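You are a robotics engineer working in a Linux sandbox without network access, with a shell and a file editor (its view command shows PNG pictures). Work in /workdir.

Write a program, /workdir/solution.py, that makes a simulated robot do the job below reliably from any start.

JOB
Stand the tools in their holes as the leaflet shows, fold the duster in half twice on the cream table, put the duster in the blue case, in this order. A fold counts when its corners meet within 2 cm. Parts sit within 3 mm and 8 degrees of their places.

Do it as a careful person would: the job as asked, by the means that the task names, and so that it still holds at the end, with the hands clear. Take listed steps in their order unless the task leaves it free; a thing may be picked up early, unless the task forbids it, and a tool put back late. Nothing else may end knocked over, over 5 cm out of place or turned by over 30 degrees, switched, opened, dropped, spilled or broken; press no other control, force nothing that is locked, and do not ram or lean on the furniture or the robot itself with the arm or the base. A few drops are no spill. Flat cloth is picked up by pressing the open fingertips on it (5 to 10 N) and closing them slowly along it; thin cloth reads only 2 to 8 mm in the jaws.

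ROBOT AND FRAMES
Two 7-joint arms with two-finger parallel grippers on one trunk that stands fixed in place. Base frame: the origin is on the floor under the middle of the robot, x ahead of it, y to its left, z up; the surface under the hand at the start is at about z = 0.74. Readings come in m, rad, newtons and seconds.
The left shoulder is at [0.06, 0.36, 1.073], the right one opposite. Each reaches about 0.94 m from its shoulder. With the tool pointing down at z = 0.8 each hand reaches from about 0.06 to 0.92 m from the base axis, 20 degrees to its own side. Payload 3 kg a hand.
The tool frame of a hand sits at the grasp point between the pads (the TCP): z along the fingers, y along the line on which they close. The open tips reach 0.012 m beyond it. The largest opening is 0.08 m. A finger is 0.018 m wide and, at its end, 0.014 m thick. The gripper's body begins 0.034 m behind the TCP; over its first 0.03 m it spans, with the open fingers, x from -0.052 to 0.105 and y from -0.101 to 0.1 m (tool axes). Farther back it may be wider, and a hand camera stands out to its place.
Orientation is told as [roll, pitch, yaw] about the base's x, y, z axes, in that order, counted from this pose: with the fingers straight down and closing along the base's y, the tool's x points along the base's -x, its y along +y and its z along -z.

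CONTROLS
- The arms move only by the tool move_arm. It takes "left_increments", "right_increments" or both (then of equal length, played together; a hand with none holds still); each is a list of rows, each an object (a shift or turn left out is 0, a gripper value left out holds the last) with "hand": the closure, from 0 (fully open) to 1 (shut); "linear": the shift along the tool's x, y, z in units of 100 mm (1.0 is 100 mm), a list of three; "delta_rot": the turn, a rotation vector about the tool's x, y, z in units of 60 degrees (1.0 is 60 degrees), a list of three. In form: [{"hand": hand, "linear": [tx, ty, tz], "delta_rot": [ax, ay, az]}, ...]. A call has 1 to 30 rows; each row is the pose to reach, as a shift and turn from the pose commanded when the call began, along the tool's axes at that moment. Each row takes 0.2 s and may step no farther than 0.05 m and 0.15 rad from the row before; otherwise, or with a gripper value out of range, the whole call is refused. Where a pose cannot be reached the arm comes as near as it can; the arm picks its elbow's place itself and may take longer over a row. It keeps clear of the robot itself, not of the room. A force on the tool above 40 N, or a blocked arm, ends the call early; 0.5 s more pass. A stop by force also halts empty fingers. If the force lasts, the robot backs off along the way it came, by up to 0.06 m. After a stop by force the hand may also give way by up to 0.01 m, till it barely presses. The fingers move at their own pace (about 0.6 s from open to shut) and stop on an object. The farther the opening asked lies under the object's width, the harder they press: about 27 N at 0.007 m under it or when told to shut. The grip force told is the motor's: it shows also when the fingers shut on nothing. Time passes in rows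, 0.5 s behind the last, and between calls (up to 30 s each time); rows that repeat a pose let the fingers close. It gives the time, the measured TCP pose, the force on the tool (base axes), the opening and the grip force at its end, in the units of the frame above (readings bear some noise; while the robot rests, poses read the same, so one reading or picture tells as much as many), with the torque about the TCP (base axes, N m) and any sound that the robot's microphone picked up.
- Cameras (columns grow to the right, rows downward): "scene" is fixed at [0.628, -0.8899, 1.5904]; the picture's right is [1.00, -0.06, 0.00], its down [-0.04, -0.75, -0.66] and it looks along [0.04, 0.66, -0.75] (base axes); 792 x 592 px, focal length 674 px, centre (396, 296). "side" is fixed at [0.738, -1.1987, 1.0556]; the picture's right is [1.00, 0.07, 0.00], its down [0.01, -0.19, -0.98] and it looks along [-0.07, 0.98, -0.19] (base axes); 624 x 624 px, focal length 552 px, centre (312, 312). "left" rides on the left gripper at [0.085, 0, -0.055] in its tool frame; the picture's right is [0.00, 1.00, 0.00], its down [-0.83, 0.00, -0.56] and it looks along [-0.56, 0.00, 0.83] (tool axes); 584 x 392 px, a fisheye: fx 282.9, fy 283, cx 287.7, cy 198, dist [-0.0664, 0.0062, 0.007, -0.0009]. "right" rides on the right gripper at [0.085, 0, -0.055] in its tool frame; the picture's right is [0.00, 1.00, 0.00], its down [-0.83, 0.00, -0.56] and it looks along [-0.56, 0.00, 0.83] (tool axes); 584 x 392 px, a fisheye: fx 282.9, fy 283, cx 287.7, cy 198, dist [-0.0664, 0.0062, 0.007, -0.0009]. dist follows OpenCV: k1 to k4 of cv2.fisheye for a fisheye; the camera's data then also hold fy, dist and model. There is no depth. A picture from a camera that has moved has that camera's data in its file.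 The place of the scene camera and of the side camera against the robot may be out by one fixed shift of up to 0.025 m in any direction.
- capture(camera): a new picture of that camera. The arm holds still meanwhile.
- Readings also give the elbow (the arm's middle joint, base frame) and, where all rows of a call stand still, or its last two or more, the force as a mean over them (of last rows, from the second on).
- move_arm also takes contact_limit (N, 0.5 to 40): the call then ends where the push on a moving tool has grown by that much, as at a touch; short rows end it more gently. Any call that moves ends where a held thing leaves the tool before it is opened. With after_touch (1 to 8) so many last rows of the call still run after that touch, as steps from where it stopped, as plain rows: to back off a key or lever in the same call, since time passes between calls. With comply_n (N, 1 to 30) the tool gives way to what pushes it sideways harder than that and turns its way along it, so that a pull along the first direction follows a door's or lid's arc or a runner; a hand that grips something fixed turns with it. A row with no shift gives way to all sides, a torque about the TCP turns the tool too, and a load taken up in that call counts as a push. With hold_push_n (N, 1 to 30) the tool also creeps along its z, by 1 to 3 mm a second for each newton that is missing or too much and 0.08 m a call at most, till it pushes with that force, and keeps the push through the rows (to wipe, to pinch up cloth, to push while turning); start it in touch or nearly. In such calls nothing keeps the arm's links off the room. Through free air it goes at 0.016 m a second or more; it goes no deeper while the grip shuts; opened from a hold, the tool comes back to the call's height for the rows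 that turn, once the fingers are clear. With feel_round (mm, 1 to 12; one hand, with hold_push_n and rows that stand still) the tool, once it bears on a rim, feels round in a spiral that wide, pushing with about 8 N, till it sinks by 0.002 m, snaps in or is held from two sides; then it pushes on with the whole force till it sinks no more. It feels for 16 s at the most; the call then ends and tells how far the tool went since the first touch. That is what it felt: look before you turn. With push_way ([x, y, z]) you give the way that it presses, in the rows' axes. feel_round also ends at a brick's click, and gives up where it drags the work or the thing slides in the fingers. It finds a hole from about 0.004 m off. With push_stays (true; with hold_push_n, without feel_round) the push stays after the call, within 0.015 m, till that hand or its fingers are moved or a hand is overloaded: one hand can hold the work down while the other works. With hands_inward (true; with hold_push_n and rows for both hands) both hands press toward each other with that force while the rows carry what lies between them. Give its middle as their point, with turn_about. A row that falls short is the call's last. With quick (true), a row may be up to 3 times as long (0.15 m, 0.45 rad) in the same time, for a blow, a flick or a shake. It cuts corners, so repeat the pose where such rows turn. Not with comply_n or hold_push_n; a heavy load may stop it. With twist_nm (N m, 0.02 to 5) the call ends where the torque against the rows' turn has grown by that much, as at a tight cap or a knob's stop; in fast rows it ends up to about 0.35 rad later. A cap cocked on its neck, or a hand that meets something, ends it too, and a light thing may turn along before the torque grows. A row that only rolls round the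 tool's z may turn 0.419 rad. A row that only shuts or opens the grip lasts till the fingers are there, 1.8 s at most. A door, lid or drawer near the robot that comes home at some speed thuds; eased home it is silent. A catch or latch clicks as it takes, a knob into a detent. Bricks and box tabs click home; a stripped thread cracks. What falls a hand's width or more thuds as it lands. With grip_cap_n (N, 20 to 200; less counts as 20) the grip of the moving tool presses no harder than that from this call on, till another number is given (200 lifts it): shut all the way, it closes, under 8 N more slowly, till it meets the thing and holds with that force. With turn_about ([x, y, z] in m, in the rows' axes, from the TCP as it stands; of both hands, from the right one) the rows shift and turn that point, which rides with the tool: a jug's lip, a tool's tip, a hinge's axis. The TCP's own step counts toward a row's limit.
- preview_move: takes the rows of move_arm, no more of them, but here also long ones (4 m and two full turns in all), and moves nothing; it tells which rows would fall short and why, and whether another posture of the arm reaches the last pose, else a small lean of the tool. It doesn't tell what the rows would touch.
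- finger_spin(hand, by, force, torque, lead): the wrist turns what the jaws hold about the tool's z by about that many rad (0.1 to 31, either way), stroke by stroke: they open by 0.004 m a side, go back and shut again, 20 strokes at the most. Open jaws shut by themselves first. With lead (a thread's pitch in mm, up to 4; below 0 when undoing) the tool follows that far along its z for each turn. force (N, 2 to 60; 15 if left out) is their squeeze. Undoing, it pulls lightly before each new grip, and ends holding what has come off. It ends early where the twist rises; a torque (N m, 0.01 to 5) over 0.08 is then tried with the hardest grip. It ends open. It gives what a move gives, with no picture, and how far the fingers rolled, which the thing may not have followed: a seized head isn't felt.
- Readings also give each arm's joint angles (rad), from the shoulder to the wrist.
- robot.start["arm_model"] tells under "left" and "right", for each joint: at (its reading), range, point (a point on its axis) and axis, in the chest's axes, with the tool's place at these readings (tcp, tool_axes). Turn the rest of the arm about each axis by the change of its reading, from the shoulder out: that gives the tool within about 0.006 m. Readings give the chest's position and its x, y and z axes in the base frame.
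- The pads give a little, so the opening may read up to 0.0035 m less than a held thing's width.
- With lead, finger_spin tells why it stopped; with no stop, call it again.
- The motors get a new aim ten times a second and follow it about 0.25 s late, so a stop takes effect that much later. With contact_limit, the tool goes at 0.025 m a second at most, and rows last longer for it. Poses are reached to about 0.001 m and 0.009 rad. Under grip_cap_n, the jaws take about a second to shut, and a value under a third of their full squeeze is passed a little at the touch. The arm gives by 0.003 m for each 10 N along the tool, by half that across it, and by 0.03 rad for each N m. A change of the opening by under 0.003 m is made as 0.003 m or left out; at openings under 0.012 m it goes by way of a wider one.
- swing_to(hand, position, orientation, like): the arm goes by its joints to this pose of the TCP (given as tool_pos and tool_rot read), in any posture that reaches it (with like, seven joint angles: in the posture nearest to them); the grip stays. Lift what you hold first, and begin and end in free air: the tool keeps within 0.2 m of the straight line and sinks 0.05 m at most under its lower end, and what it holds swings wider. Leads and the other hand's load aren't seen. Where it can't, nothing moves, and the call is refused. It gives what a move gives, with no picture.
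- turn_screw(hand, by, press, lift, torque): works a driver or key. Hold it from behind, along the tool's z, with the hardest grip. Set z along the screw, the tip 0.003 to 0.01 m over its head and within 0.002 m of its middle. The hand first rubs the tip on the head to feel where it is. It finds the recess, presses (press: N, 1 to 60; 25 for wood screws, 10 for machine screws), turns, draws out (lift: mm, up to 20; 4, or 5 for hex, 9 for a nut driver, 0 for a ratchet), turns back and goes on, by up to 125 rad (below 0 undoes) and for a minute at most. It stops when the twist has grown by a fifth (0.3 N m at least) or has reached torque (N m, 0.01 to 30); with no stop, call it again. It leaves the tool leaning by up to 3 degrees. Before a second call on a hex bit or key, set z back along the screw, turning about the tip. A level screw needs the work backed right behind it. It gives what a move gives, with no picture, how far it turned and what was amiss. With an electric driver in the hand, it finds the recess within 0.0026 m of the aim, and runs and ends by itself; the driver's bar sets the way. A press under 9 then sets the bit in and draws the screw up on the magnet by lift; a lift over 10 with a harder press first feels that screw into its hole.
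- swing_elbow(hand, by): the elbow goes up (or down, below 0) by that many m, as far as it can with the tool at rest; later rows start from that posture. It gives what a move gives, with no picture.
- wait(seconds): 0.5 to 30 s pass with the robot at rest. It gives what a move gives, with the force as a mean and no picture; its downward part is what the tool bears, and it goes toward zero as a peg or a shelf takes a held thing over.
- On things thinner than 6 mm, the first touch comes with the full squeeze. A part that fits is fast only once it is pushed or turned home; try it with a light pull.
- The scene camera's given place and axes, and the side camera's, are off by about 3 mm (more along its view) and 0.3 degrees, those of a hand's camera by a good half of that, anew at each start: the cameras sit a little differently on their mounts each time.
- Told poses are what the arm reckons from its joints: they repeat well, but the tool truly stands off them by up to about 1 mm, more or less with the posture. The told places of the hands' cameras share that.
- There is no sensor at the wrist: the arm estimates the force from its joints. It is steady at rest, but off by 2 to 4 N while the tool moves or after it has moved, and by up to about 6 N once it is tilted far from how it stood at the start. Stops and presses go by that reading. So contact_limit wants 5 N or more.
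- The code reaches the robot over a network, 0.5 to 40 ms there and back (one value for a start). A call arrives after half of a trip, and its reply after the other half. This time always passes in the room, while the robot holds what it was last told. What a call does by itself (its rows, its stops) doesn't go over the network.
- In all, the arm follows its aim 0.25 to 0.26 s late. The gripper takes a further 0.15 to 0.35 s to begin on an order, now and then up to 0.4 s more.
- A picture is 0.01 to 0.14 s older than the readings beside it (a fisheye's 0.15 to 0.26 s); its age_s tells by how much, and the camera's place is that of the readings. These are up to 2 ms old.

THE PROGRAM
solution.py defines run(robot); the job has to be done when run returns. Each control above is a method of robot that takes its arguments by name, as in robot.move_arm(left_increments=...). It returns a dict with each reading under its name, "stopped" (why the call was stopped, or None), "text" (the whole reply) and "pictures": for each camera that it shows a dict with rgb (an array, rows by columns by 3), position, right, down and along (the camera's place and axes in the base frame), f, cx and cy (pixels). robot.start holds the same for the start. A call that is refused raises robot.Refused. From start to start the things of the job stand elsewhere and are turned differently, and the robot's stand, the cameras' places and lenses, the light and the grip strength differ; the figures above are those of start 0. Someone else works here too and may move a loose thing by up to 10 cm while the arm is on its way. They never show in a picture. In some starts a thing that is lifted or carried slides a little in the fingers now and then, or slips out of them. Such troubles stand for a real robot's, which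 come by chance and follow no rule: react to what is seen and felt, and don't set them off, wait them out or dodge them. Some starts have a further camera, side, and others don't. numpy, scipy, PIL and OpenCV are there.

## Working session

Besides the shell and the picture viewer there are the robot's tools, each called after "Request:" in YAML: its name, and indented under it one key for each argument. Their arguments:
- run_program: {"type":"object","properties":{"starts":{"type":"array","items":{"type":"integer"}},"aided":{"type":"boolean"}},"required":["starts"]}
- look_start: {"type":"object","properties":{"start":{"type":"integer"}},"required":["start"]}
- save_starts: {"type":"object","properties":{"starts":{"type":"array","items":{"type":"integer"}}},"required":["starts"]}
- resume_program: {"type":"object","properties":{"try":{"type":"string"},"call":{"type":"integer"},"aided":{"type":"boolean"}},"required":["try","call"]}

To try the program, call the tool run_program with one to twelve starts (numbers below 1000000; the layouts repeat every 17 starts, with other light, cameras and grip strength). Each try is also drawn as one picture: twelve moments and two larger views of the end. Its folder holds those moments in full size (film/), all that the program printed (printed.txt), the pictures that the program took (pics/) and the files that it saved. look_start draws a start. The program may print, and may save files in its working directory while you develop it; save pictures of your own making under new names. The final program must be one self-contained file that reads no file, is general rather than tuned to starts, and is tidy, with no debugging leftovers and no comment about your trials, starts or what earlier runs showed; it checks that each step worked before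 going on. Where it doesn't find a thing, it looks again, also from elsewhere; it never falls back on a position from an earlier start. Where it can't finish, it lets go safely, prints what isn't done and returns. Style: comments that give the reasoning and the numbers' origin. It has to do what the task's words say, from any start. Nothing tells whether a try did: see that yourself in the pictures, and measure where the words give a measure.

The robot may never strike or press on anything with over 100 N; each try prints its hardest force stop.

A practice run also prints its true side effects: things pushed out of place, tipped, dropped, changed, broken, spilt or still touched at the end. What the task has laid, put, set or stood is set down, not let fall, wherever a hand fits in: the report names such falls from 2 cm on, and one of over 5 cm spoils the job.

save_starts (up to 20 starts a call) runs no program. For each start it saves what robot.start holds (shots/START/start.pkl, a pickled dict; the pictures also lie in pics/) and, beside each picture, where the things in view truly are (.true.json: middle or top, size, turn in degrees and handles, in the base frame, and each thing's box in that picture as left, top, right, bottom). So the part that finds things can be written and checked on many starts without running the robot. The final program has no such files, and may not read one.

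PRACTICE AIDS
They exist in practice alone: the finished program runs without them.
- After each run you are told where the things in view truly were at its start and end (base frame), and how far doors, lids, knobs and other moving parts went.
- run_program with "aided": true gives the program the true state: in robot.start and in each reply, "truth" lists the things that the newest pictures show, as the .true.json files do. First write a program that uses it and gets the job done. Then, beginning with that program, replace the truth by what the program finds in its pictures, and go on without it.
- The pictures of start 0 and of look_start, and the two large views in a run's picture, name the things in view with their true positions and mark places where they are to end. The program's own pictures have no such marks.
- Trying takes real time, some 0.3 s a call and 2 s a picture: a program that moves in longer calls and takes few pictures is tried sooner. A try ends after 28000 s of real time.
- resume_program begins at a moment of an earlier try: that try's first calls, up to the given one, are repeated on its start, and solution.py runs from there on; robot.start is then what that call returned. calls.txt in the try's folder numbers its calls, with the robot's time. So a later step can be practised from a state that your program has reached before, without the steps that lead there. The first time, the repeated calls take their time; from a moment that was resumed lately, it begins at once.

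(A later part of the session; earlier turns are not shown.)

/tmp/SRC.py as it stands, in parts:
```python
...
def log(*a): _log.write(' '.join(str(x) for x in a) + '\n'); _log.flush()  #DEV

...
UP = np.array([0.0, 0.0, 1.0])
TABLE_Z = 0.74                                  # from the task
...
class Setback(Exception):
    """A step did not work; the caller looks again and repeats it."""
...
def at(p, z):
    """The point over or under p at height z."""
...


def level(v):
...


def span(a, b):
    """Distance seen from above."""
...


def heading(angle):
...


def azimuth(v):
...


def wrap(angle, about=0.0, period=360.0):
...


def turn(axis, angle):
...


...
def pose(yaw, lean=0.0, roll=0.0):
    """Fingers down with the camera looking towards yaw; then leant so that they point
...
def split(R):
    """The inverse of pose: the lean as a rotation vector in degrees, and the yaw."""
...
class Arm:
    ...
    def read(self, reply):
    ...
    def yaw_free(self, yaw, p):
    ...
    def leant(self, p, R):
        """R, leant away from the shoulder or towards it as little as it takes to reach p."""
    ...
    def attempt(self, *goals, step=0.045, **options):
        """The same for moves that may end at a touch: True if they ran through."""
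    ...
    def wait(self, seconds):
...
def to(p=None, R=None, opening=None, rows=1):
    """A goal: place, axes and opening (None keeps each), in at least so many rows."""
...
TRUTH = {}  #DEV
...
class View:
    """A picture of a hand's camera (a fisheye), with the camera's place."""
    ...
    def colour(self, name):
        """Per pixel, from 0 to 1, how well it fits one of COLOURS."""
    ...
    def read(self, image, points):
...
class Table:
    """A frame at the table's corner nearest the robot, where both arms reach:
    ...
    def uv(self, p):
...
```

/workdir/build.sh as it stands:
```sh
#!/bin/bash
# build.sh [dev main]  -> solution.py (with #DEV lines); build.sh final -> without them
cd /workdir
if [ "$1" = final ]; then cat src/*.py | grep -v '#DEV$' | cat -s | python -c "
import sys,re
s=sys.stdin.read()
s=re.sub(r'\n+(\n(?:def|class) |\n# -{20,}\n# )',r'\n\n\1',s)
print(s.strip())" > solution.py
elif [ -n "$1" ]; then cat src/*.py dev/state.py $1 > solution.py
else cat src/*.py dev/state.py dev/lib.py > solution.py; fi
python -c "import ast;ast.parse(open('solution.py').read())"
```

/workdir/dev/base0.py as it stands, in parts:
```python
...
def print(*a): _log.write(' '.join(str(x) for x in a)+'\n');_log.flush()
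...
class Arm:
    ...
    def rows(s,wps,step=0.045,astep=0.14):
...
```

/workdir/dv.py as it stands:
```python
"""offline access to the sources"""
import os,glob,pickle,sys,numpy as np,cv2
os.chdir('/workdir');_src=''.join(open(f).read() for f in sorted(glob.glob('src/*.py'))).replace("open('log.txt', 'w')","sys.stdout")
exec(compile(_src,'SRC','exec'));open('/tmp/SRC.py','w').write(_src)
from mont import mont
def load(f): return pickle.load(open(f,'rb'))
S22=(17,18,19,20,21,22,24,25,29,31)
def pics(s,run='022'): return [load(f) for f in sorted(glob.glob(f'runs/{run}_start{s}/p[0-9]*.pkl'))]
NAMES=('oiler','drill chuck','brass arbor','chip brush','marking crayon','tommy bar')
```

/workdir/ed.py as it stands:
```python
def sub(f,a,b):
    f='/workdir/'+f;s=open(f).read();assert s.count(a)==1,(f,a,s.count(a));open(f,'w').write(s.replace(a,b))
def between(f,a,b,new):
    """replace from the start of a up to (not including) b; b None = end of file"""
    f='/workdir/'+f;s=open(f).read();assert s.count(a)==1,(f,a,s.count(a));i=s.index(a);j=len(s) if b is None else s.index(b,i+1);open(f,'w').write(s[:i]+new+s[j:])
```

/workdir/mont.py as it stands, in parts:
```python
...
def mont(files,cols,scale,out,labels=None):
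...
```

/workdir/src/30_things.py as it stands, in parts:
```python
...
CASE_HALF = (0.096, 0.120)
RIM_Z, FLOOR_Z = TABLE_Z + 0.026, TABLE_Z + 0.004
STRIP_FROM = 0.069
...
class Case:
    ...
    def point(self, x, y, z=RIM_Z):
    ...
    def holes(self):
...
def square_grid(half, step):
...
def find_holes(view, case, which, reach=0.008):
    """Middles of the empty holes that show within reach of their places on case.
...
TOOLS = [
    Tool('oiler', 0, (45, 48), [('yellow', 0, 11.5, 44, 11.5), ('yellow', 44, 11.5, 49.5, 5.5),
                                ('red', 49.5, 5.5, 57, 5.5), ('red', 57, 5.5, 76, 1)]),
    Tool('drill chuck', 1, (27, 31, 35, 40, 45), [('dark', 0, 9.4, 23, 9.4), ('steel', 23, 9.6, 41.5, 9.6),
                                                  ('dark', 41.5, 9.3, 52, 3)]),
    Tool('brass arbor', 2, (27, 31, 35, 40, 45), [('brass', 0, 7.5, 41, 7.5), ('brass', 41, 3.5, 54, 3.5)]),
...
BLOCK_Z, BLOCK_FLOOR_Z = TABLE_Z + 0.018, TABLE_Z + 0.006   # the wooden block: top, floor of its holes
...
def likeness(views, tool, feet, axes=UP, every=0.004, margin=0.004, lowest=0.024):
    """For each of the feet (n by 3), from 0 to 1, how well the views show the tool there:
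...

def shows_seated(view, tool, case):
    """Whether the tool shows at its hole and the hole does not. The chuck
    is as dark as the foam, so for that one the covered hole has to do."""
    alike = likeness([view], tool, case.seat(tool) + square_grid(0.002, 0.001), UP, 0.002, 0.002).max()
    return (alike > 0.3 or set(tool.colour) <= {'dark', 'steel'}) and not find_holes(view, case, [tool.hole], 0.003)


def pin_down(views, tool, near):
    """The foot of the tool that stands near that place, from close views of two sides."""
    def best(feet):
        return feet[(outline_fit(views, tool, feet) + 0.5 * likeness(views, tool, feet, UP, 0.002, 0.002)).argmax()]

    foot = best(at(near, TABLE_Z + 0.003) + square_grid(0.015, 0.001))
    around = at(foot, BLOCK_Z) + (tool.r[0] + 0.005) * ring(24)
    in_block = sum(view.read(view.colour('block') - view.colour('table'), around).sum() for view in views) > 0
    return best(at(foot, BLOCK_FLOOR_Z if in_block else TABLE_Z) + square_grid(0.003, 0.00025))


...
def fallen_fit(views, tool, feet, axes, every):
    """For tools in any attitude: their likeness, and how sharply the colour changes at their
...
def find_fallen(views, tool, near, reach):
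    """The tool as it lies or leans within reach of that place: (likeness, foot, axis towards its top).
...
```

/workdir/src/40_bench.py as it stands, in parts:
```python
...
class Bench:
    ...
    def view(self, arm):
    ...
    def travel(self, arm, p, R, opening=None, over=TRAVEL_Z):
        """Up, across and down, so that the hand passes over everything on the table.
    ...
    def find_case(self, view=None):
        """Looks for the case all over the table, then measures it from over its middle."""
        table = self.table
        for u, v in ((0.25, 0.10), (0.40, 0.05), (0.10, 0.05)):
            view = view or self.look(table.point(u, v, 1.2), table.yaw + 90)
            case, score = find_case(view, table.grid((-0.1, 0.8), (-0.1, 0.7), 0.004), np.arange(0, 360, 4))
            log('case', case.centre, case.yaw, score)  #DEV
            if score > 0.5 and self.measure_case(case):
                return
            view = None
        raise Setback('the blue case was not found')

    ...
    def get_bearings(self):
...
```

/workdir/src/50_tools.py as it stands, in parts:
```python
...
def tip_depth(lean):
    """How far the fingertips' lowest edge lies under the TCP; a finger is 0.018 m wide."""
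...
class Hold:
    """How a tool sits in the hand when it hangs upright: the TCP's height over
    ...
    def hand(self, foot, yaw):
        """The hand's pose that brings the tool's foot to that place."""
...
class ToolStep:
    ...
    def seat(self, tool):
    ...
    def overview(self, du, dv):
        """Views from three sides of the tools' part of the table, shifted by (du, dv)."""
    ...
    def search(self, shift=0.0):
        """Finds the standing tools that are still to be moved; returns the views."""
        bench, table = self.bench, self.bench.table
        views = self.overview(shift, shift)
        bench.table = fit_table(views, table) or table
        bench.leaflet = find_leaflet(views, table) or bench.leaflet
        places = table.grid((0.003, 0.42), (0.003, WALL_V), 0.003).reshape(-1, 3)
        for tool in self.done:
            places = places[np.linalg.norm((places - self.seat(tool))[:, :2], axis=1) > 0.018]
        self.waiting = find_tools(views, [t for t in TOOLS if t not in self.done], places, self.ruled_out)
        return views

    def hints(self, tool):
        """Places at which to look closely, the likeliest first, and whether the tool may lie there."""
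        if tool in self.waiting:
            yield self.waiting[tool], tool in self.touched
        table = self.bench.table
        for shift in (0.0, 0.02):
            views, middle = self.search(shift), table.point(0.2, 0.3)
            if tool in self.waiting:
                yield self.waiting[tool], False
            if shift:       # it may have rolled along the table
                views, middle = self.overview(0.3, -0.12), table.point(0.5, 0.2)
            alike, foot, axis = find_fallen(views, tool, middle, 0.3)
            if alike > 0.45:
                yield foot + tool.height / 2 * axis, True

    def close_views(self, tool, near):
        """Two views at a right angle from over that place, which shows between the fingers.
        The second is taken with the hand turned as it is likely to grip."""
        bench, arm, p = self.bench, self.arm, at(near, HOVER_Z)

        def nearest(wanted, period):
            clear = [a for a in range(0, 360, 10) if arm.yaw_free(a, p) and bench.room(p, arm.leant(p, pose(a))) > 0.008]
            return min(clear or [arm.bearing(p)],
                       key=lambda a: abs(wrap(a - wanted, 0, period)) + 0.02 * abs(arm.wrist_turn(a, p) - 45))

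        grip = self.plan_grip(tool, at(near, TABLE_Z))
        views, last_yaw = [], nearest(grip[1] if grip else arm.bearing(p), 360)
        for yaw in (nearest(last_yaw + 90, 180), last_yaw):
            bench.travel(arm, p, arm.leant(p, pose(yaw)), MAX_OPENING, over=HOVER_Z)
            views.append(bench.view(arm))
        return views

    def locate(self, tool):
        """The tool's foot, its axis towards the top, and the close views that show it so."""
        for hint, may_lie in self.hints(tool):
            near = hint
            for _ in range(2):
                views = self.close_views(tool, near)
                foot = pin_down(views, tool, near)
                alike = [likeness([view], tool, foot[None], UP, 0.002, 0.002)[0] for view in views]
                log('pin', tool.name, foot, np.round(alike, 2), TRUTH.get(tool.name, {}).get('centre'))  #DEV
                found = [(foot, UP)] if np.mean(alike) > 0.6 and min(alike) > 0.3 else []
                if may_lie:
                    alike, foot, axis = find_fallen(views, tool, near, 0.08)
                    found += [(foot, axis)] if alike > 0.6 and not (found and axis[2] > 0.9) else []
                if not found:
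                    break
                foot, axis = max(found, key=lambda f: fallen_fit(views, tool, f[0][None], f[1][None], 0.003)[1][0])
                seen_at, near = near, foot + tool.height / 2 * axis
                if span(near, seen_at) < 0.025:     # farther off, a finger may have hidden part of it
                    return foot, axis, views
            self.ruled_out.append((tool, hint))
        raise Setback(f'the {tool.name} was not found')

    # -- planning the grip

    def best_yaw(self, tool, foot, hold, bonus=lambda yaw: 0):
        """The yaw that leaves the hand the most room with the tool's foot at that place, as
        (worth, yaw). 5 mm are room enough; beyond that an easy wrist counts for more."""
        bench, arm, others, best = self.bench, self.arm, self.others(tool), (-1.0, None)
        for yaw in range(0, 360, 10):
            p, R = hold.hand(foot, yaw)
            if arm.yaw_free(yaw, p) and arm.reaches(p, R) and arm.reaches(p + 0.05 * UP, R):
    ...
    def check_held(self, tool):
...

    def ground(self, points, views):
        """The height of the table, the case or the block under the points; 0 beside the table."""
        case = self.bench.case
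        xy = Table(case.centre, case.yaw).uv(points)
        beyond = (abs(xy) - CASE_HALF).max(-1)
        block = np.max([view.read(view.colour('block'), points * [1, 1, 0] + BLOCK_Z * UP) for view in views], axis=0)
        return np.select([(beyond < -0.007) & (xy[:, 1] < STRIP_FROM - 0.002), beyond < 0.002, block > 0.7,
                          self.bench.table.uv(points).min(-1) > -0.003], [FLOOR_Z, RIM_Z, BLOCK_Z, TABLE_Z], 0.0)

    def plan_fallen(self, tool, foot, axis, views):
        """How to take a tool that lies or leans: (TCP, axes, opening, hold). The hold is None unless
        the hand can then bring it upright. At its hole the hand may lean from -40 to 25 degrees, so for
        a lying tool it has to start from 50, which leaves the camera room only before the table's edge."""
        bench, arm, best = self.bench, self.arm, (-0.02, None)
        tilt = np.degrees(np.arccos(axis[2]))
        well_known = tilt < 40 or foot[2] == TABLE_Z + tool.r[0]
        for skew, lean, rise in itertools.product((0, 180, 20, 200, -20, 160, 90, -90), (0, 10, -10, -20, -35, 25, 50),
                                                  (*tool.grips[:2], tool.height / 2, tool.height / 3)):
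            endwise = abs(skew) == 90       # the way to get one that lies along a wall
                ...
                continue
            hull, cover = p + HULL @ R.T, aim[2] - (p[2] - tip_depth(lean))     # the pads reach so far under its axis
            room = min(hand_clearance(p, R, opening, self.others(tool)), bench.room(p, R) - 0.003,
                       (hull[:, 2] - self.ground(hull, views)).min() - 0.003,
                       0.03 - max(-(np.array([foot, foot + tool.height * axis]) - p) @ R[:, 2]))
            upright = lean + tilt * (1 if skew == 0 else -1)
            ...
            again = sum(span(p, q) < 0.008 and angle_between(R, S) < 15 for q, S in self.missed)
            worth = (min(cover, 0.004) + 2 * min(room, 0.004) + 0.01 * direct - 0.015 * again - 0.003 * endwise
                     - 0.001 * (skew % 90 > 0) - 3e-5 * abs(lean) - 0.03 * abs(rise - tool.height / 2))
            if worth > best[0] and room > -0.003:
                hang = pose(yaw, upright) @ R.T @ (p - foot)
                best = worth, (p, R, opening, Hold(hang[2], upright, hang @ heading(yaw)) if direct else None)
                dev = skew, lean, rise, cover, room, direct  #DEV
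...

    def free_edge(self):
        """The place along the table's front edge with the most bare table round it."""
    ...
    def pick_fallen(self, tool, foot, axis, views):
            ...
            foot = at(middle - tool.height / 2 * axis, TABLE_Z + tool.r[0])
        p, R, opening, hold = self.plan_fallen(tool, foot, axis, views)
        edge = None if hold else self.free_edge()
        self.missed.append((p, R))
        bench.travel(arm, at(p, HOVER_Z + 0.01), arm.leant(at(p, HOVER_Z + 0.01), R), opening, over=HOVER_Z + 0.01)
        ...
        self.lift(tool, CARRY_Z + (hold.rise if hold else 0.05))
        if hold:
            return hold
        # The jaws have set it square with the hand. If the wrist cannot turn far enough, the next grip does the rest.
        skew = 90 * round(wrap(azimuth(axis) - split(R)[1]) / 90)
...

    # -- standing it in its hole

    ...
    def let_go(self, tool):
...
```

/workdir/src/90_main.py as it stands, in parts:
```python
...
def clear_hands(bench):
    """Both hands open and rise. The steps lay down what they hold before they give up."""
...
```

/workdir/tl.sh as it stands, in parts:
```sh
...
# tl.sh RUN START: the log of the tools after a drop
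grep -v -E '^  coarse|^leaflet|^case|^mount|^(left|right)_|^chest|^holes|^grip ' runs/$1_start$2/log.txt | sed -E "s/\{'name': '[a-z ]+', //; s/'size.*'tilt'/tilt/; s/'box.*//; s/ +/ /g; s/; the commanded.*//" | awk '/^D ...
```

```bash
cd /workdir; cat > /tmp/a.py <<'EOF'
from dv import *
import re
ims=[];lab=[];rows=[]
for d in sorted(glob.glob('runs/07[23]_start*'))+sorted(glob.glob('runs/069_start*')):
    L=open(d+'/log.txt').read();m=re.search(r'^mount \[(.*?)\] \[(.*?)\]',L,re.M)
    if not m: continue
    mount=np.r_[np.array(m[1].split(),float)/1000,np.radians(np.array(m[2].split(),float))]
    fs=sorted(glob.glob(d+'/p[0-9]*.pkl'));tint=View(load(fs[0])[0]).tint;TT={}
    for f in fs[:70]:
        pic,T,p,R=load(f);TT.update(T)
        if 'blue case' not in T or abs(p[2]-0.90)>0.002: continue
        c=T['blue case'];case=Case(*c['centre'][:2],c['yaw'])
        if span(p,case.holes().mean(0))>0.004: continue
        v=View(pic,0.08,mount,tint);out=[]
        for t in TOOLS:
            seated=span(TT[t.name]['centre'],case.seat(t))<0.004 and TT[t.name]['tilt']<10
            a=likeness([v],t,case.seat(t)+square_grid(0.002,0.001),UP,0.002,0.002).max();h=bool(find_holes(v,case,[t.hole],0.003))
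            rows.append((t.hole,seated,a,h));out.append('%s%.2f%s'%('+' if seated else '-',a,'h' if h else ' '))
        print(d[5:],f[-8:-4],*out)
        if '073_start135' in d or '073_start136' in d: ims.append(pic['rgb'][:300,100:480,::-1]);lab.append(d[9:]+f[-8:-4])
mont(ims[:2]+ims[-3:-1],2,2,'v/a.png',lab[:2]+lab[-3:-1])
EOF
python - < /tmp/a.py
```

```text
072_start123 p025 +1.00  +0.17  +0.59  +0.90  +1.00  -0.01h
072_start123 p030 +1.00  +0.17  +0.57  +0.90  +1.00  +0.84h
072_start124 p028 +1.00  +0.23  +0.64  +0.57  +1.00  +0.84h
072_start125 p028 +1.00  +0.29  +0.88  +0.89  +1.00h +0.85 
072_start126 p028 +0.99  +0.30  +0.75  +0.98  +1.00h +0.92h
072_start127 p028 +0.99  +0.45  +0.74  +0.97  +1.00  +0.87h
072_start128 p028 +0.99  +0.25  +0.68  +0.89  +1.00  +0.88h
072_start129 p028 +0.98  +0.42  +0.84  +0.97  +1.00  +0.87 
072_start130 p028 +0.99  +0.15  +0.74  +0.88  +1.00  +0.84 
072_start131 p028 +1.00  +0.24  +0.97  +0.89  +1.00  +0.84 
072_start132 p028 +0.74  +0.41  +0.75  +0.97  +1.00h +0.89h
072_start133 p016 +1.00  +0.24  -0.00h -0.35h -0.00h -0.02h
072_start133 p039 +0.99  +0.27  +0.61  -0.32h -0.00h -0.02h
072_start133 p044 +0.99  +0.28  +0.65  +0.71  -0.00h -0.02h
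072_start133 p052 +0.99  +0.22  +0.61  +0.63  +1.00  +0.86 
072_start134 p028 +1.00  +0.15  +0.65  +0.88  +1.00  +0.85 
073_start135 p040 +0.98  +0.48  +0.68  +0.96  +1.00h +0.87h
073_start135 p041 +0.99  +0.20  +0.87  +0.83  +1.00h +0.84h
073_start135 p050 +0.99  +0.46  +0.73  +0.98  +1.00h +0.90 
073_start135 p051 +0.99  +0.20  +0.92  +0.85  +1.00h +0.83h
073_start135 p057 +0.97  +0.40  +0.71  +0.98  +1.00h +0.87h
073_start135 p058 +0.99  +0.18  +0.93  +0.83  +1.00h +0.84h
073_start136 p037 -0.00h +0.37  +0.82  +0.98  +1.00  -0.01h
073_start136 p052 -0.00h +0.27  +0.86  +0.96  +1.00  +0.90 
073_start137 p037 +0.96  +0.50  +0.99  +0.98  +1.00h +0.92h
073_start137 p038 +0.99  +0.13  +0.83  +0.83  +1.00h +0.83 
073_start137 p040 +0.99  +0.47  +0.93  +0.99  +1.00h +0.92h
073_start137 p041 +1.00  +0.11  +0.80  +0.83  +1.00h +0.83 
073_start137 p047 +0.97  +0.43  +0.97  +0.98  +1.00h +0.93h
073_start137 p048 +1.00  +0.06  +0.79  +0.84  +1.00h +0.84h
073_start137 p057 +0.97  +0.44  +0.96  +0.98  +1.00h +0.92h
073_start137 p058 +1.00  +0.13  +0.81  +0.84  +1.00h +0.83 
073_start138 p037 +1.00  +0.19  +0.66  +0.91  +1.00  -0.08 
073_start138 p038 +0.99  +0.44  +0.97  +0.98  +1.00h -0.15h
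073_start138 p047 +1.00  +0.21  +0.65  +0.91  +1.00  -0.09 
073_start138 p048 +0.99  +0.44  +0.92  +0.98  +1.00  -0.16h
073_start138 p064 +0.99  +0.15  +0.64  +0.93  +1.00h +0.85 
073_start138 p065 +1.00  +0.44  +0.89  +0.98  +1.00  +0.91 
073_start139 p040 +0.99  +0.26  +0.94  +0.91  +1.00  +0.84h
073_start139 p041 +0.98  +0.44  +0.91  +0.99  +1.00h +0.88 
073_start140 p037 +1.00  +0.25  +0.81  +0.89  +1.00  +0.87h
073_start140 p042 +1.00  +0.26  +0.76  +0.89  +1.00  +0.84 
069_start106 p028 +0.99  +0.20  +0.80  +0.89  +1.00  +0.84h
069_start109 p045 +0.99  -0.41h +0.72  +0.97  +1.00h +0.90h
069_start111 p028 +0.99  +0.22  +0.63  +0.90  +1.00  +0.92 
069_start112 p028 +0.98  +0.38  +0.81  +0.99  +1.00  +0.88 
069_start113 p028 +0.98  +0.28  +0.69  +0.88  +1.00  +0.86 
069_start114 p028 +1.00  +0.24  +0.67  +0.89  +1.00  +0.85 
069_start116 p033 +0.98  +0.11  +0.66  +0.70  +1.00  +0.86 
069_start117 p028 +1.00  +0.20  +0.77  +0.89  +1.00  +0.87 
069_start119 p028 +0.99  +0.46  +0.81  +0.97  +1.00  +0.86h
069_start120 p028 +0.97  +0.46  +0.78  +0.98  +1.00h +0.90h
069_start121 p028 +1.00  +0.22  +0.82  +0.89  +1.00h +0.84 
069_start122 p028 +1.00  +0.28  +0.81  +0.90  +1.00  +0.83h
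```

View /workdir/v/a.png

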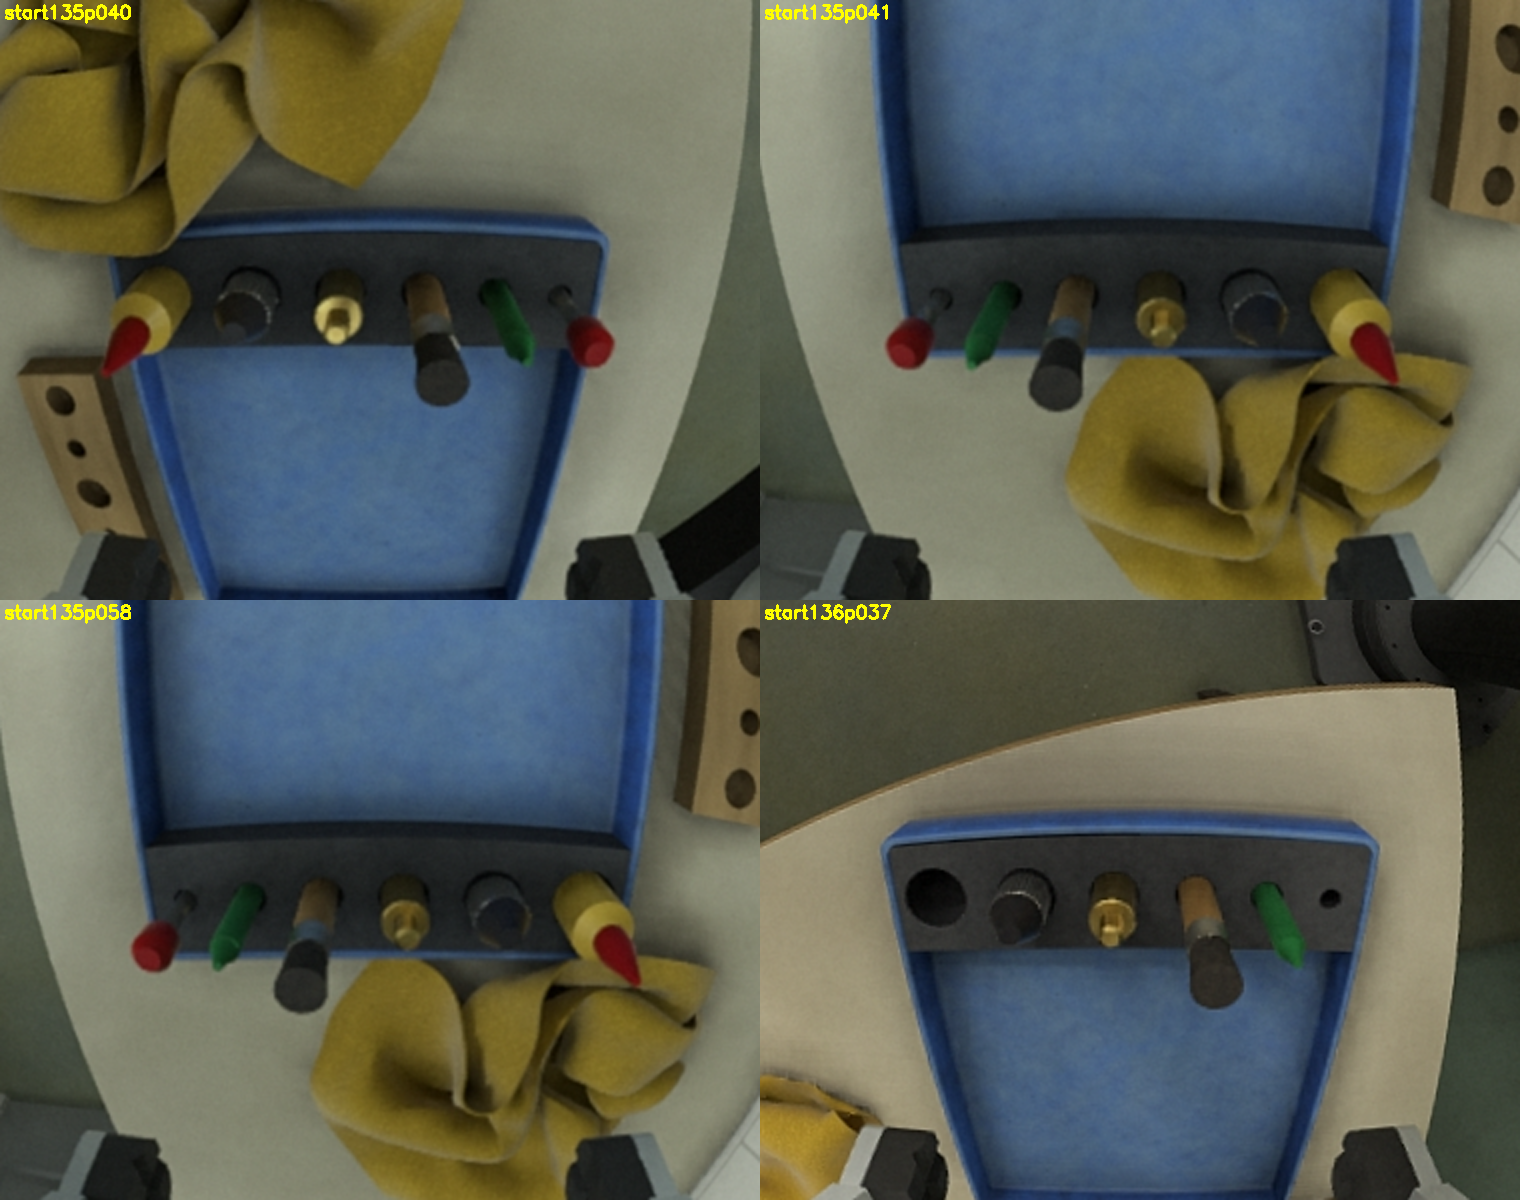

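```bash
cd /workdir; cat > /tmp/a.py <<'EOF'
from ed import *
f='src/30_things.py'
between(f,'def shows_seated(','def pin_down(','''def shows_seated(view, tool, case):
    """Whether the tool shows in its hole. The chuck is as dark as the foam, but it covers its hole."""
    if set(tool.colour) <= {'dark', 'steel'}:
        return not find_holes(view, case, [tool.hole], 0.003)
    return likeness([view], tool, case.seat(tool) + square_grid(0.002, 0.001), UP, 0.002, 0.002).max() > 0.3


''')
f='src/50_tools.py'
between(f,'    def hints(self, tool):','    def close_views(','''    def hints(self, tool):
        """Places at which to look closely, the likeliest first."""
        if tool in self.waiting:
            yield self.waiting[tool]
        table = self.bench.table
        for shift in (0.0, 0.02):
            views, middle = self.search(shift), table.point(0.2, 0.3)
            if tool in self.waiting:
                yield self.waiting[tool]
            if shift:       # it may have rolled along the table
                views, middle = self.overview(0.3, -0.12), table.point(0.5, 0.2)
            alike, foot, axis = find_fallen(views, tool, middle, 0.3)
            if alike > 0.45:
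                self.touched.add(tool)
                yield foot + tool.height / 2 * axis

''')
between(f,'    def locate(self, tool):','    # -- planning the grip','''    def readings(self, tool, views, near):
        """The (foot, axis towards the top) at which close views may show the tool. One that would
        run through a tool in its hole is that tool, mistaken: two of them have red tops."""
        foot = pin_down(views, tool, near)
        alike = [likeness([view], tool, foot[None], UP, 0.002, 0.002)[0] for view in views]
        log('pin', tool.name, foot, np.round(alike, 2), TRUTH.get(tool.name, {}).get('centre'))  #DEV
        found = [(foot, UP)] if np.mean(alike) > 0.6 and min(alike) > 0.3 else []
        if tool in self.touched:
            alike, foot, axis = find_fallen(views, tool, near, 0.08)
            found += [(foot, axis)] if alike > 0.5 and not (found and axis[2] > 0.9) else []
        return [(foot, axis) for foot, axis in found
                if all(span(foot + z * axis, self.seat(t)) > t.r.max() for t in self.done for z in tool.z[::8])]

    def locate(self, tool):
        """The tool's foot, its axis towards the top, and the close views that show it so."""
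        for hint in self.hints(tool):
            near = hint
            for _ in range(2):
                views = self.close_views(tool, near)
                found = self.readings(tool, views, near)
                if not found:
                    break
                foot, axis = max(found, key=lambda f: fallen_fit(views, tool, f[0][None], f[1][None], 0.003)[1][0])
                seen_at, near = near, foot + tool.height / 2 * axis
                if span(near, seen_at) < 0.025:     # farther off, a finger may have hidden part of it
                    return foot, axis, views
            self.ruled_out.append((tool, hint))
        raise Setback(f'the {tool.name} was not found')

''')
sub(f,"axis=1) > 0.018]\n        self.waiting","axis=1) > 0.025]\n        self.waiting")
between(f,'    def ground(self','    def plan_fallen(','''    def ground(self, points, views):
        """The height of the case, the block or the table under the points; 0 beside the table.
        The block stands in the table's back half and is told by its colour."""
        case, (u, v) = self.bench.case, self.bench.table.uv(points).T
        xy = Table(case.centre, case.yaw).uv(points)
        beyond = (abs(xy) - CASE_HALF).max(-1)
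        wood = np.max([view.read(view.colour('block'), points * [1, 1, 0] + BLOCK_Z * UP) for view in views], axis=0)
        return np.select([(beyond < -0.007) & (xy[:, 1] < STRIP_FROM - 0.002), beyond < 0.002,
                          (wood > 0.7) & (u > 0.02) & (v > 0.25), np.minimum(u, v) > -0.003],
                         [FLOOR_Z, RIM_Z, BLOCK_Z, TABLE_Z], 0.0)

''')
sub(f,'''"""How to take a tool that lies or leans: (TCP, axes, opening, hold).''','''"""How to take a tool that lies or leans: (TCP, yaw, lean, opening, hold).''')
sub(f,'''            worth = (min(cover, 0.004) + 2 * min(room, 0.004) + 0.01 * direct - 0.015 * again - 0.003 * endwise
                     - 0.001 * (skew % 90 > 0) - 3e-5 * abs(lean) - 0.03 * abs(rise - tool.height / 2))''',
'''            # With its foot ahead of the hand (a skew near 180) the wrist can lay it down the right way.
            worth = (min(cover, 0.004) + 2 * min(room, 0.004) + 0.01 * direct - 0.015 * again - 0.003 * endwise
                     - 0.001 * (skew % 90 > 0) - 0.0007 * (skew < 150) - 3e-5 * abs(lean) - 0.03 * abs(rise - tool.height / 2))''')
sub(f,"best = worth, (p, R, opening, Hold(","best = worth, (p, yaw, lean, opening, Hold(")
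sub(f,'''        p, R, opening, hold = self.plan_fallen(tool, foot, axis, views)
        edge = None if hold else self.free_edge()
''','''        p, yaw, lean, opening, hold = self.plan_fallen(tool, foot, axis, views)
        R, edge = pose(yaw, lean), None if hold else self.free_edge()
''')
between(f,"        if hold:\n            return hold\n        # The jaws","    # -- standing it in its hole",'''        if not hold:
            # The jaws have set it square with the hand. It is laid down about level.
            skew = 90 * round(wrap(azimuth(axis) - yaw) / 90)
            lean -= np.degrees(np.arcsin(axis[2]) - tool.slope) * np.cos(np.radians(skew))
            self.lay_down(tool, table.point(edge, 0.008 + tool.height - (p - foot) @ axis), skew, np.clip(lean, -20, 15))
        return hold

    def lay_down(self, tool, place, skew, lean):
        """Lays the held tool with its top towards the table's front edge; it points skew from the
        hand's yaw. If the wrist cannot turn that far, the next grip does the rest."""
        bench, arm, place = self.bench, self.arm, place + (tip_depth(lean) + 0.0005) * UP
        wanted = bench.table.yaw - 90 - skew
        yaw = min((a for a in wanted + np.arange(0, 360, 5) if arm.yaw_free(a, place)), key=lambda a: abs(wrap(a - wanted)))
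        R = arm.leant(place, pose(yaw, lean))
        log('lay', bench.table.uv(place), skew, '%.0f %.0f' % (wrap(yaw - wanted), lean))  #DEV
        bench.travel(arm, at(place, TABLE_Z + 0.065), R)
        self.check_held(tool)
        arm.attempt(to(place, R, rows=14), contact_limit=5)
        arm.attempt(to(opening=arm.width + 0.004, rows=6))      # between the fingers it comes to rest
        arm.wait(1)
        self.waiting[tool] = at(place, TABLE_Z)
        self.let_go(tool)

''')
EOF
python - < /tmp/a.py
cat > dev/m22.py <<'EOF'
# practice: drop each tool once on purpose, tilted, somewhere between its place and its hole
_dropped=set()
def dev_hook(step,tool,hold):
    if tool in _dropped or tool.name not in DROP: return
    _dropped.add(tool);arm=step.arm;rng=np.random.default_rng(int(abs(step.bench.case.yaw)*100)+tool.hole)
    s=rng.uniform(0,1) if rng.random()<0.6 else 0.0
    p=at(arm.p+s*level(step.seat(tool)-arm.p),arm.p[2]-0.0);log('DROP',tool.name,'s %.2f'%s,step.bench.table.uv(p))
    arm.attempt(to(p,turn(heading(rng.uniform(0,360)),28)@arm.R));arm.attempt(to(opening=0.04),to(),to(opening=0.0),to())
    step.check_held(tool)
def run(robot):
    global DROP
    b=Bench(robot);b.get_bearings();k=int(abs(b.case.yaw))%2
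    DROP=[t.name for t in TOOLS[:4][k::2]]
    try: ToolStep(b).run();log('TOOLS DONE',b.right.time)
    except Setback as e: log('GAVE UP',e)
    clear_hands(b)
EOF
./build.sh "dev/lib.py dev/m22.py"
```

```text
(no output)
```

Request:
run_program:
  starts: [141,142,143,144,145,146]
  aided: true

```text
start 141: the program ran to its end; ended at 934 s after 476 calls; force stops 0; side effects: none; picture: runs/074_start141/film.png
truly, at the start (base frame, m): blue case middle [0.493, -0.043, 0.753], turned -39.0 degrees; oiler middle [0.631, 0.256, 0.778], turned -125.0 degrees; drill chuck middle [0.619, 0.073, 0.772], turned -45.0 degrees; brass arbor middle [0.7, 0.069, 0.767], turned -169.0 degrees; chip brush middle [0.547, 0.144, 0.787], turned -45.0 degrees; marking crayon middle [0.641, 0.05, 0.781], turned -45.0 degrees; tommy bar middle [0.596, 0.095, 0.778], turned -45.0 degrees; duster middle [0.705, -0.143, 0.759], its own corners [[0.704, -0.045, 0.741], [0.761, -0.122, 0.741], [0.708, -0.202, 0.741], [0.665, -0.069, 0.754]], 22% lying open; cream table top [0.958, -0.294, 0.74], turned -45.0 degrees; blue case inside top [0.479, -0.061, 0.744], turned -39.0 degrees; tool block middle [0.605, 0.086, 0.749], turned -45.0 degrees; leaflet middle [0.953, -0.06, 0.873], turned -44.0 degrees
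truly, at the end (base frame, m): blue case middle [0.491, -0.048, 0.753], turned -40.0 degrees; oiler middle [0.495, 0.072, 0.784], turned -10.0 degrees; drill chuck middle [0.523, 0.048, 0.772], turned 83.0 degrees; brass arbor middle [0.588, 0.041, 0.748], turned 52.0 degrees; chip brush middle [0.571, 0.006, 0.787], turned -57.0 degrees; marking crayon middle [0.592, -0.01, 0.781], turned 59.0 degrees; tommy bar middle [0.611, -0.027, 0.778], turned 160.0 degrees; duster middle [0.705, -0.143, 0.758], its own corners [[0.706, -0.045, 0.742], [0.761, -0.122, 0.741], [0.709, -0.201, 0.741], [0.671, -0.071, 0.747]], 22% lying open; cream table top [0.958, -0.294, 0.74], turned -45.0 degrees; blue case inside top [0.477, -0.065, 0.744], turned -40.0 degrees; tool block middle [0.602, 0.077, 0.749], turned -43.0 degrees; leaflet middle [0.953, -0.06, 0.873], turned -44.0 degrees

start 142: the program ran to its end; ended at 428 s after 234 calls; force stops 0; side effects: none; picture: runs/074_start142/film.png
truly, at the start (base frame, m): blue case middle [0.444, -0.255, 0.753], turned 57.0 degrees; oiler middle [0.454, -0.042, 0.778], turned -15.0 degrees; drill chuck middle [0.633, -0.075, 0.766], turned 101.0 degrees; brass arbor middle [0.527, -0.13, 0.767], turned 3.0 degrees; chip brush middle [0.477, 0.003, 0.787], turned -45.0 degrees; marking crayon middle [0.571, -0.091, 0.781], turned -45.0 degrees; tommy bar middle [0.525, -0.046, 0.778], turned -45.0 degrees; duster middle [0.665, -0.304, 0.76], its own corners [[0.668, -0.208, 0.745], [0.714, -0.284, 0.741], [0.705, -0.365, 0.768], [0.573, -0.279, 0.745]], 21% lying open; cream table top [0.887, -0.435, 0.74], turned -45.0 degrees; blue case inside top [0.463, -0.267, 0.744], turned 57.0 degrees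; tool block middle [0.535, -0.055, 0.749], turned -45.0 degrees; leaflet middle [0.9, -0.15, 0.873], turned -47.0 degrees
truly, at the end (base frame, m): blue case middle [0.444, -0.255, 0.753], turned 57.0 degrees; oiler middle [0.326, -0.266, 0.784], turned -10.0 degrees; drill chuck middle [0.346, -0.235, 0.772], turned -99.0 degrees; brass arbor middle [0.364, -0.207, 0.773], turned -21.0 degrees; chip brush middle [0.381, -0.182, 0.787], turned 83.0 degrees; marking crayon middle [0.396, -0.16, 0.781], turned 115.0 degrees; tommy bar middle [0.41, -0.138, 0.778], turned 115.0 degrees; duster middle [0.665, -0.304, 0.76], its own corners [[0.668, -0.208, 0.745], [0.714, -0.284, 0.741], [0.705, -0.365, 0.768], [0.573, -0.279, 0.745]], 21% lying open; cream table top [0.887, -0.435, 0.74], turned -45.0 degrees; blue case inside top [0.463, -0.267, 0.744], turned 57.0 degrees; tool block middle [0.535, -0.055, 0.749], turned -45.0 degrees

start 143: the program ran to its end; ended at 437 s after 246 calls; force stops 0; side effects: none; picture: runs/074_start143/film.png
truly, at the start (base frame, m): blue case middle [0.496, -0.111, 0.753], turned -136.0 degrees; oiler middle [0.63, -0.042, 0.778], turned -89.0 degrees; drill chuck middle [0.566, 0.083, 0.766], turned -112.0 degrees; brass arbor middle [0.579, 0.135, 0.767], turned 46.0 degrees; chip brush middle [0.64, 0.12, 0.787], turned -53.0 degrees; marking crayon middle [0.72, 0.014, 0.781], turned -53.0 degrees; tommy bar middle [0.682, 0.065, 0.778], turned -53.0 degrees; duster middle [0.742, -0.255, 0.761], its own corners [[0.752, -0.153, 0.741], [0.797, -0.236, 0.741], [0.753, -0.326, 0.789], [0.679, -0.206, 0.75]], 22% lying open; cream table top [0.993, -0.329, 0.74], turned -45.0 degrees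; blue case inside top [0.48, -0.094, 0.744], turned -136.0 degrees; tool block middle [0.69, 0.055, 0.749], turned -53.0 degrees
truly, at the end (base frame, m): blue case middle [0.496, -0.111, 0.753], turned -136.0 degrees; oiler middle [0.614, -0.125, 0.784], turned 110.0 degrees; drill chuck middle [0.589, -0.151, 0.772], turned -131.0 degrees; brass arbor middle [0.565, -0.174, 0.773], turned 148.0 degrees; chip brush middle [0.543, -0.195, 0.787], turned -72.0 degrees; marking crayon middle [0.524, -0.214, 0.781], turned -63.0 degrees; tommy bar middle [0.506, -0.232, 0.778], turned -63.0 degrees; duster middle [0.742, -0.255, 0.761], its own corners [[0.752, -0.153, 0.741], [0.797, -0.236, 0.741], [0.753, -0.326, 0.789], [0.679, -0.206, 0.75]], 22% lying open; cream table top [0.993, -0.329, 0.74], turned -45.0 degrees; blue case inside top [0.48, -0.094, 0.744], turned -136.0 degrees; tool block middle [0.69, 0.055, 0.749], turned -53.0 degrees

start 144: the program ran to its end; ended at 921 s after 595 calls; force stops 0; side effects: care oiler on the floor; picture: runs/074_start144/film.png
truly, at the start (base frame, m): blue case middle [0.442, -0.234, 0.753], turned 143.0 degrees; oiler middle [0.424, -0.027, 0.778], turned 161.0 degrees; drill chuck middle [0.5, -0.062, 0.766], turned 56.0 degrees; brass arbor middle [0.599, -0.105, 0.767], turned -112.0 degrees; chip brush middle [0.522, 0.025, 0.787], turned -45.0 degrees; marking crayon middle [0.617, -0.069, 0.781], turned -45.0 degrees; tommy bar middle [0.572, -0.024, 0.778], turned -45.0 degrees; duster middle [0.624, -0.335, 0.756], its own corners [[0.644, -0.23, 0.749], [0.683, -0.308, 0.741], [0.647, -0.399, 0.741], [0.51, -0.345, 0.749]], 32% lying open; cream table top [0.887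, -0.435, 0.74], turned -45.0 degrees; blue case inside top [0.456, -0.216, 0.744], turned 143.0 degrees; tool block middle [0.581, -0.033, 0.749], turned -45.0 degrees
truly, at the end (base frame, m): blue case middle [0.22, -0.957, 0.013], turned -155.0 degrees; oiler middle [-0.062, -0.769, 0.012], turned -58.0 degrees; drill chuck middle [0.498, -0.062, 0.766], turned 60.0 degrees; brass arbor middle [0.422, -0.255, 0.767], turned -151.0 degrees; chip brush middle [0.521, 0.025, 0.787], turned -48.0 degrees; marking crayon middle [0.615, -0.068, 0.781], turned -44.0 degrees; tommy bar middle [0.57, -0.023, 0.778], turned -44.0 degrees; duster middle [0.624, -0.335, 0.755], its own corners [[0.644, -0.23, 0.749], [0.683, -0.308, 0.741], [0.647, -0.399, 0.741], [0.51, -0.345, 0.748]], 32% lying open; cream table top [0.887, -0.435, 0.74], turned -45.0 degrees; blue case inside top [0.21, -0.936, 0.004], turned -155.0 degrees

start 145: the program ran to its end; ended at 428 s after 237 calls; force stops 0; side effects: none; picture: runs/074_start145/film.png
truly, at the start (base frame, m): blue case middle [0.485, -0.133, 0.753], turned -35.0 degrees; oiler middle [0.594, 0.093, 0.778], turned 102.0 degrees; drill chuck middle [0.708, -0.003, 0.766], turned 119.0 degrees; brass arbor middle [0.641, 0.067, 0.767], turned 103.0 degrees; chip brush middle [0.546, 0.063, 0.787], turned -43.0 degrees; marking crayon middle [0.642, -0.029, 0.781], turned -43.0 degrees; tommy bar middle [0.596, 0.015, 0.778], turned -43.0 degrees; duster middle [0.707, -0.29, 0.761], its own corners [[0.717, -0.188, 0.741], [0.762, -0.271, 0.741], [0.718, -0.361, 0.789], [0.643, -0.241, 0.75]], 22% lying open; cream table top [0.958, -0.364, 0.74], turned -45.0 degrees; blue case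 inside top [0.472, -0.152, 0.744], turned -35.0 degrees
truly, at the end (base frame, m): blue case middle [0.485, -0.133, 0.753], turned -35.0 degrees; oiler middle [0.477, -0.014, 0.784], turned 153.0 degrees; drill chuck middle [0.508, -0.036, 0.772], turned -172.0 degrees; brass arbor middle [0.535, -0.055, 0.773], turned -92.0 degrees; chip brush middle [0.559, -0.072, 0.787], turned -4.0 degrees; marking crayon middle [0.582, -0.087, 0.781], turned 37.0 degrees; tommy bar middle [0.602, -0.102, 0.778], turned -4.0 degrees; duster middle [0.707, -0.29, 0.761], its own corners [[0.717, -0.188, 0.741], [0.762, -0.271, 0.741], [0.718, -0.361, 0.789], [0.643, -0.241, 0.75]], 22% lying open; cream table top [0.958, -0.364, 0.74], turned -45.0 degrees; blue case inside top [0.472, -0.152, 0.744], turned -35.0 degrees; tool block middle [0.605, 0.006, 0.749], turned -43.0 degrees; leaflet middle [0.948, -0.114, 0.873], turned -40.0 degrees

start 146: the program ran to its end; ended at 727 s after 404 calls; force stops 1, the hardest at 40 N; side effects: none; picture: runs/074_start146/film.png
truly, at the start (base frame, m): blue case middle [0.512, -0.219, 0.753], turned 124.0 degrees; oiler middle [0.572, -0.022, 0.784], turned -45.0 degrees; drill chuck middle [0.697, -0.062, 0.766], turned 108.0 degrees; brass arbor middle [0.627, -0.013, 0.767], turned -116.0 degrees; chip brush middle [0.547, 0.003, 0.787], turned -45.0 degrees; marking crayon middle [0.641, -0.091, 0.781], turned -45.0 degrees; tommy bar middle [0.596, -0.046, 0.778], turned -45.0 degrees; duster middle [0.707, -0.361, 0.761], its own corners [[0.717, -0.259, 0.741], [0.762, -0.341, 0.741], [0.718, -0.431, 0.789], [0.643, -0.312, 0.75]], 22% lying open; cream table top [0.958, -0.435,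 0.74], turned -45.0 degrees; blue case inside top [0.531, -0.206, 0.744], turned 124.0 degrees; tool block middle [0.605, -0.055, 0.749], turned -45.0 degrees
truly, at the end (base frame, m): blue case middle [0.824, -0.292, 0.79], turned 90.0 degrees; oiler middle [0.725, -0.367, 0.795], turned 174.0 degrees; drill chuck middle [0.729, -0.33, 0.783], turned 115.0 degrees; brass arbor middle [0.728, -0.297, 0.782], turned -72.0 degrees; chip brush middle [0.636, -0.299, 0.748], turned -121.0 degrees; marking crayon middle [0.725, -0.24, 0.788], turned -126.0 degrees; tommy bar middle [0.725, -0.214, 0.784], turned -141.0 degrees; duster middle [0.7, -0.361, 0.749], its own corners [[0.703, -0.253, 0.741], [0.762, -0.338, 0.741], [0.701, -0.421, 0.761], [0.642, -0.319, 0.742]], 23% lying open; cream table top [0.958, -0.435, 0.74], turned -45.0 degrees; blue case inside top [0.848, -0.292, 0.787], turned 90.0 degrees; tool block middle [0.605, -0.055, 0.749], turned -45.0 degrees
```

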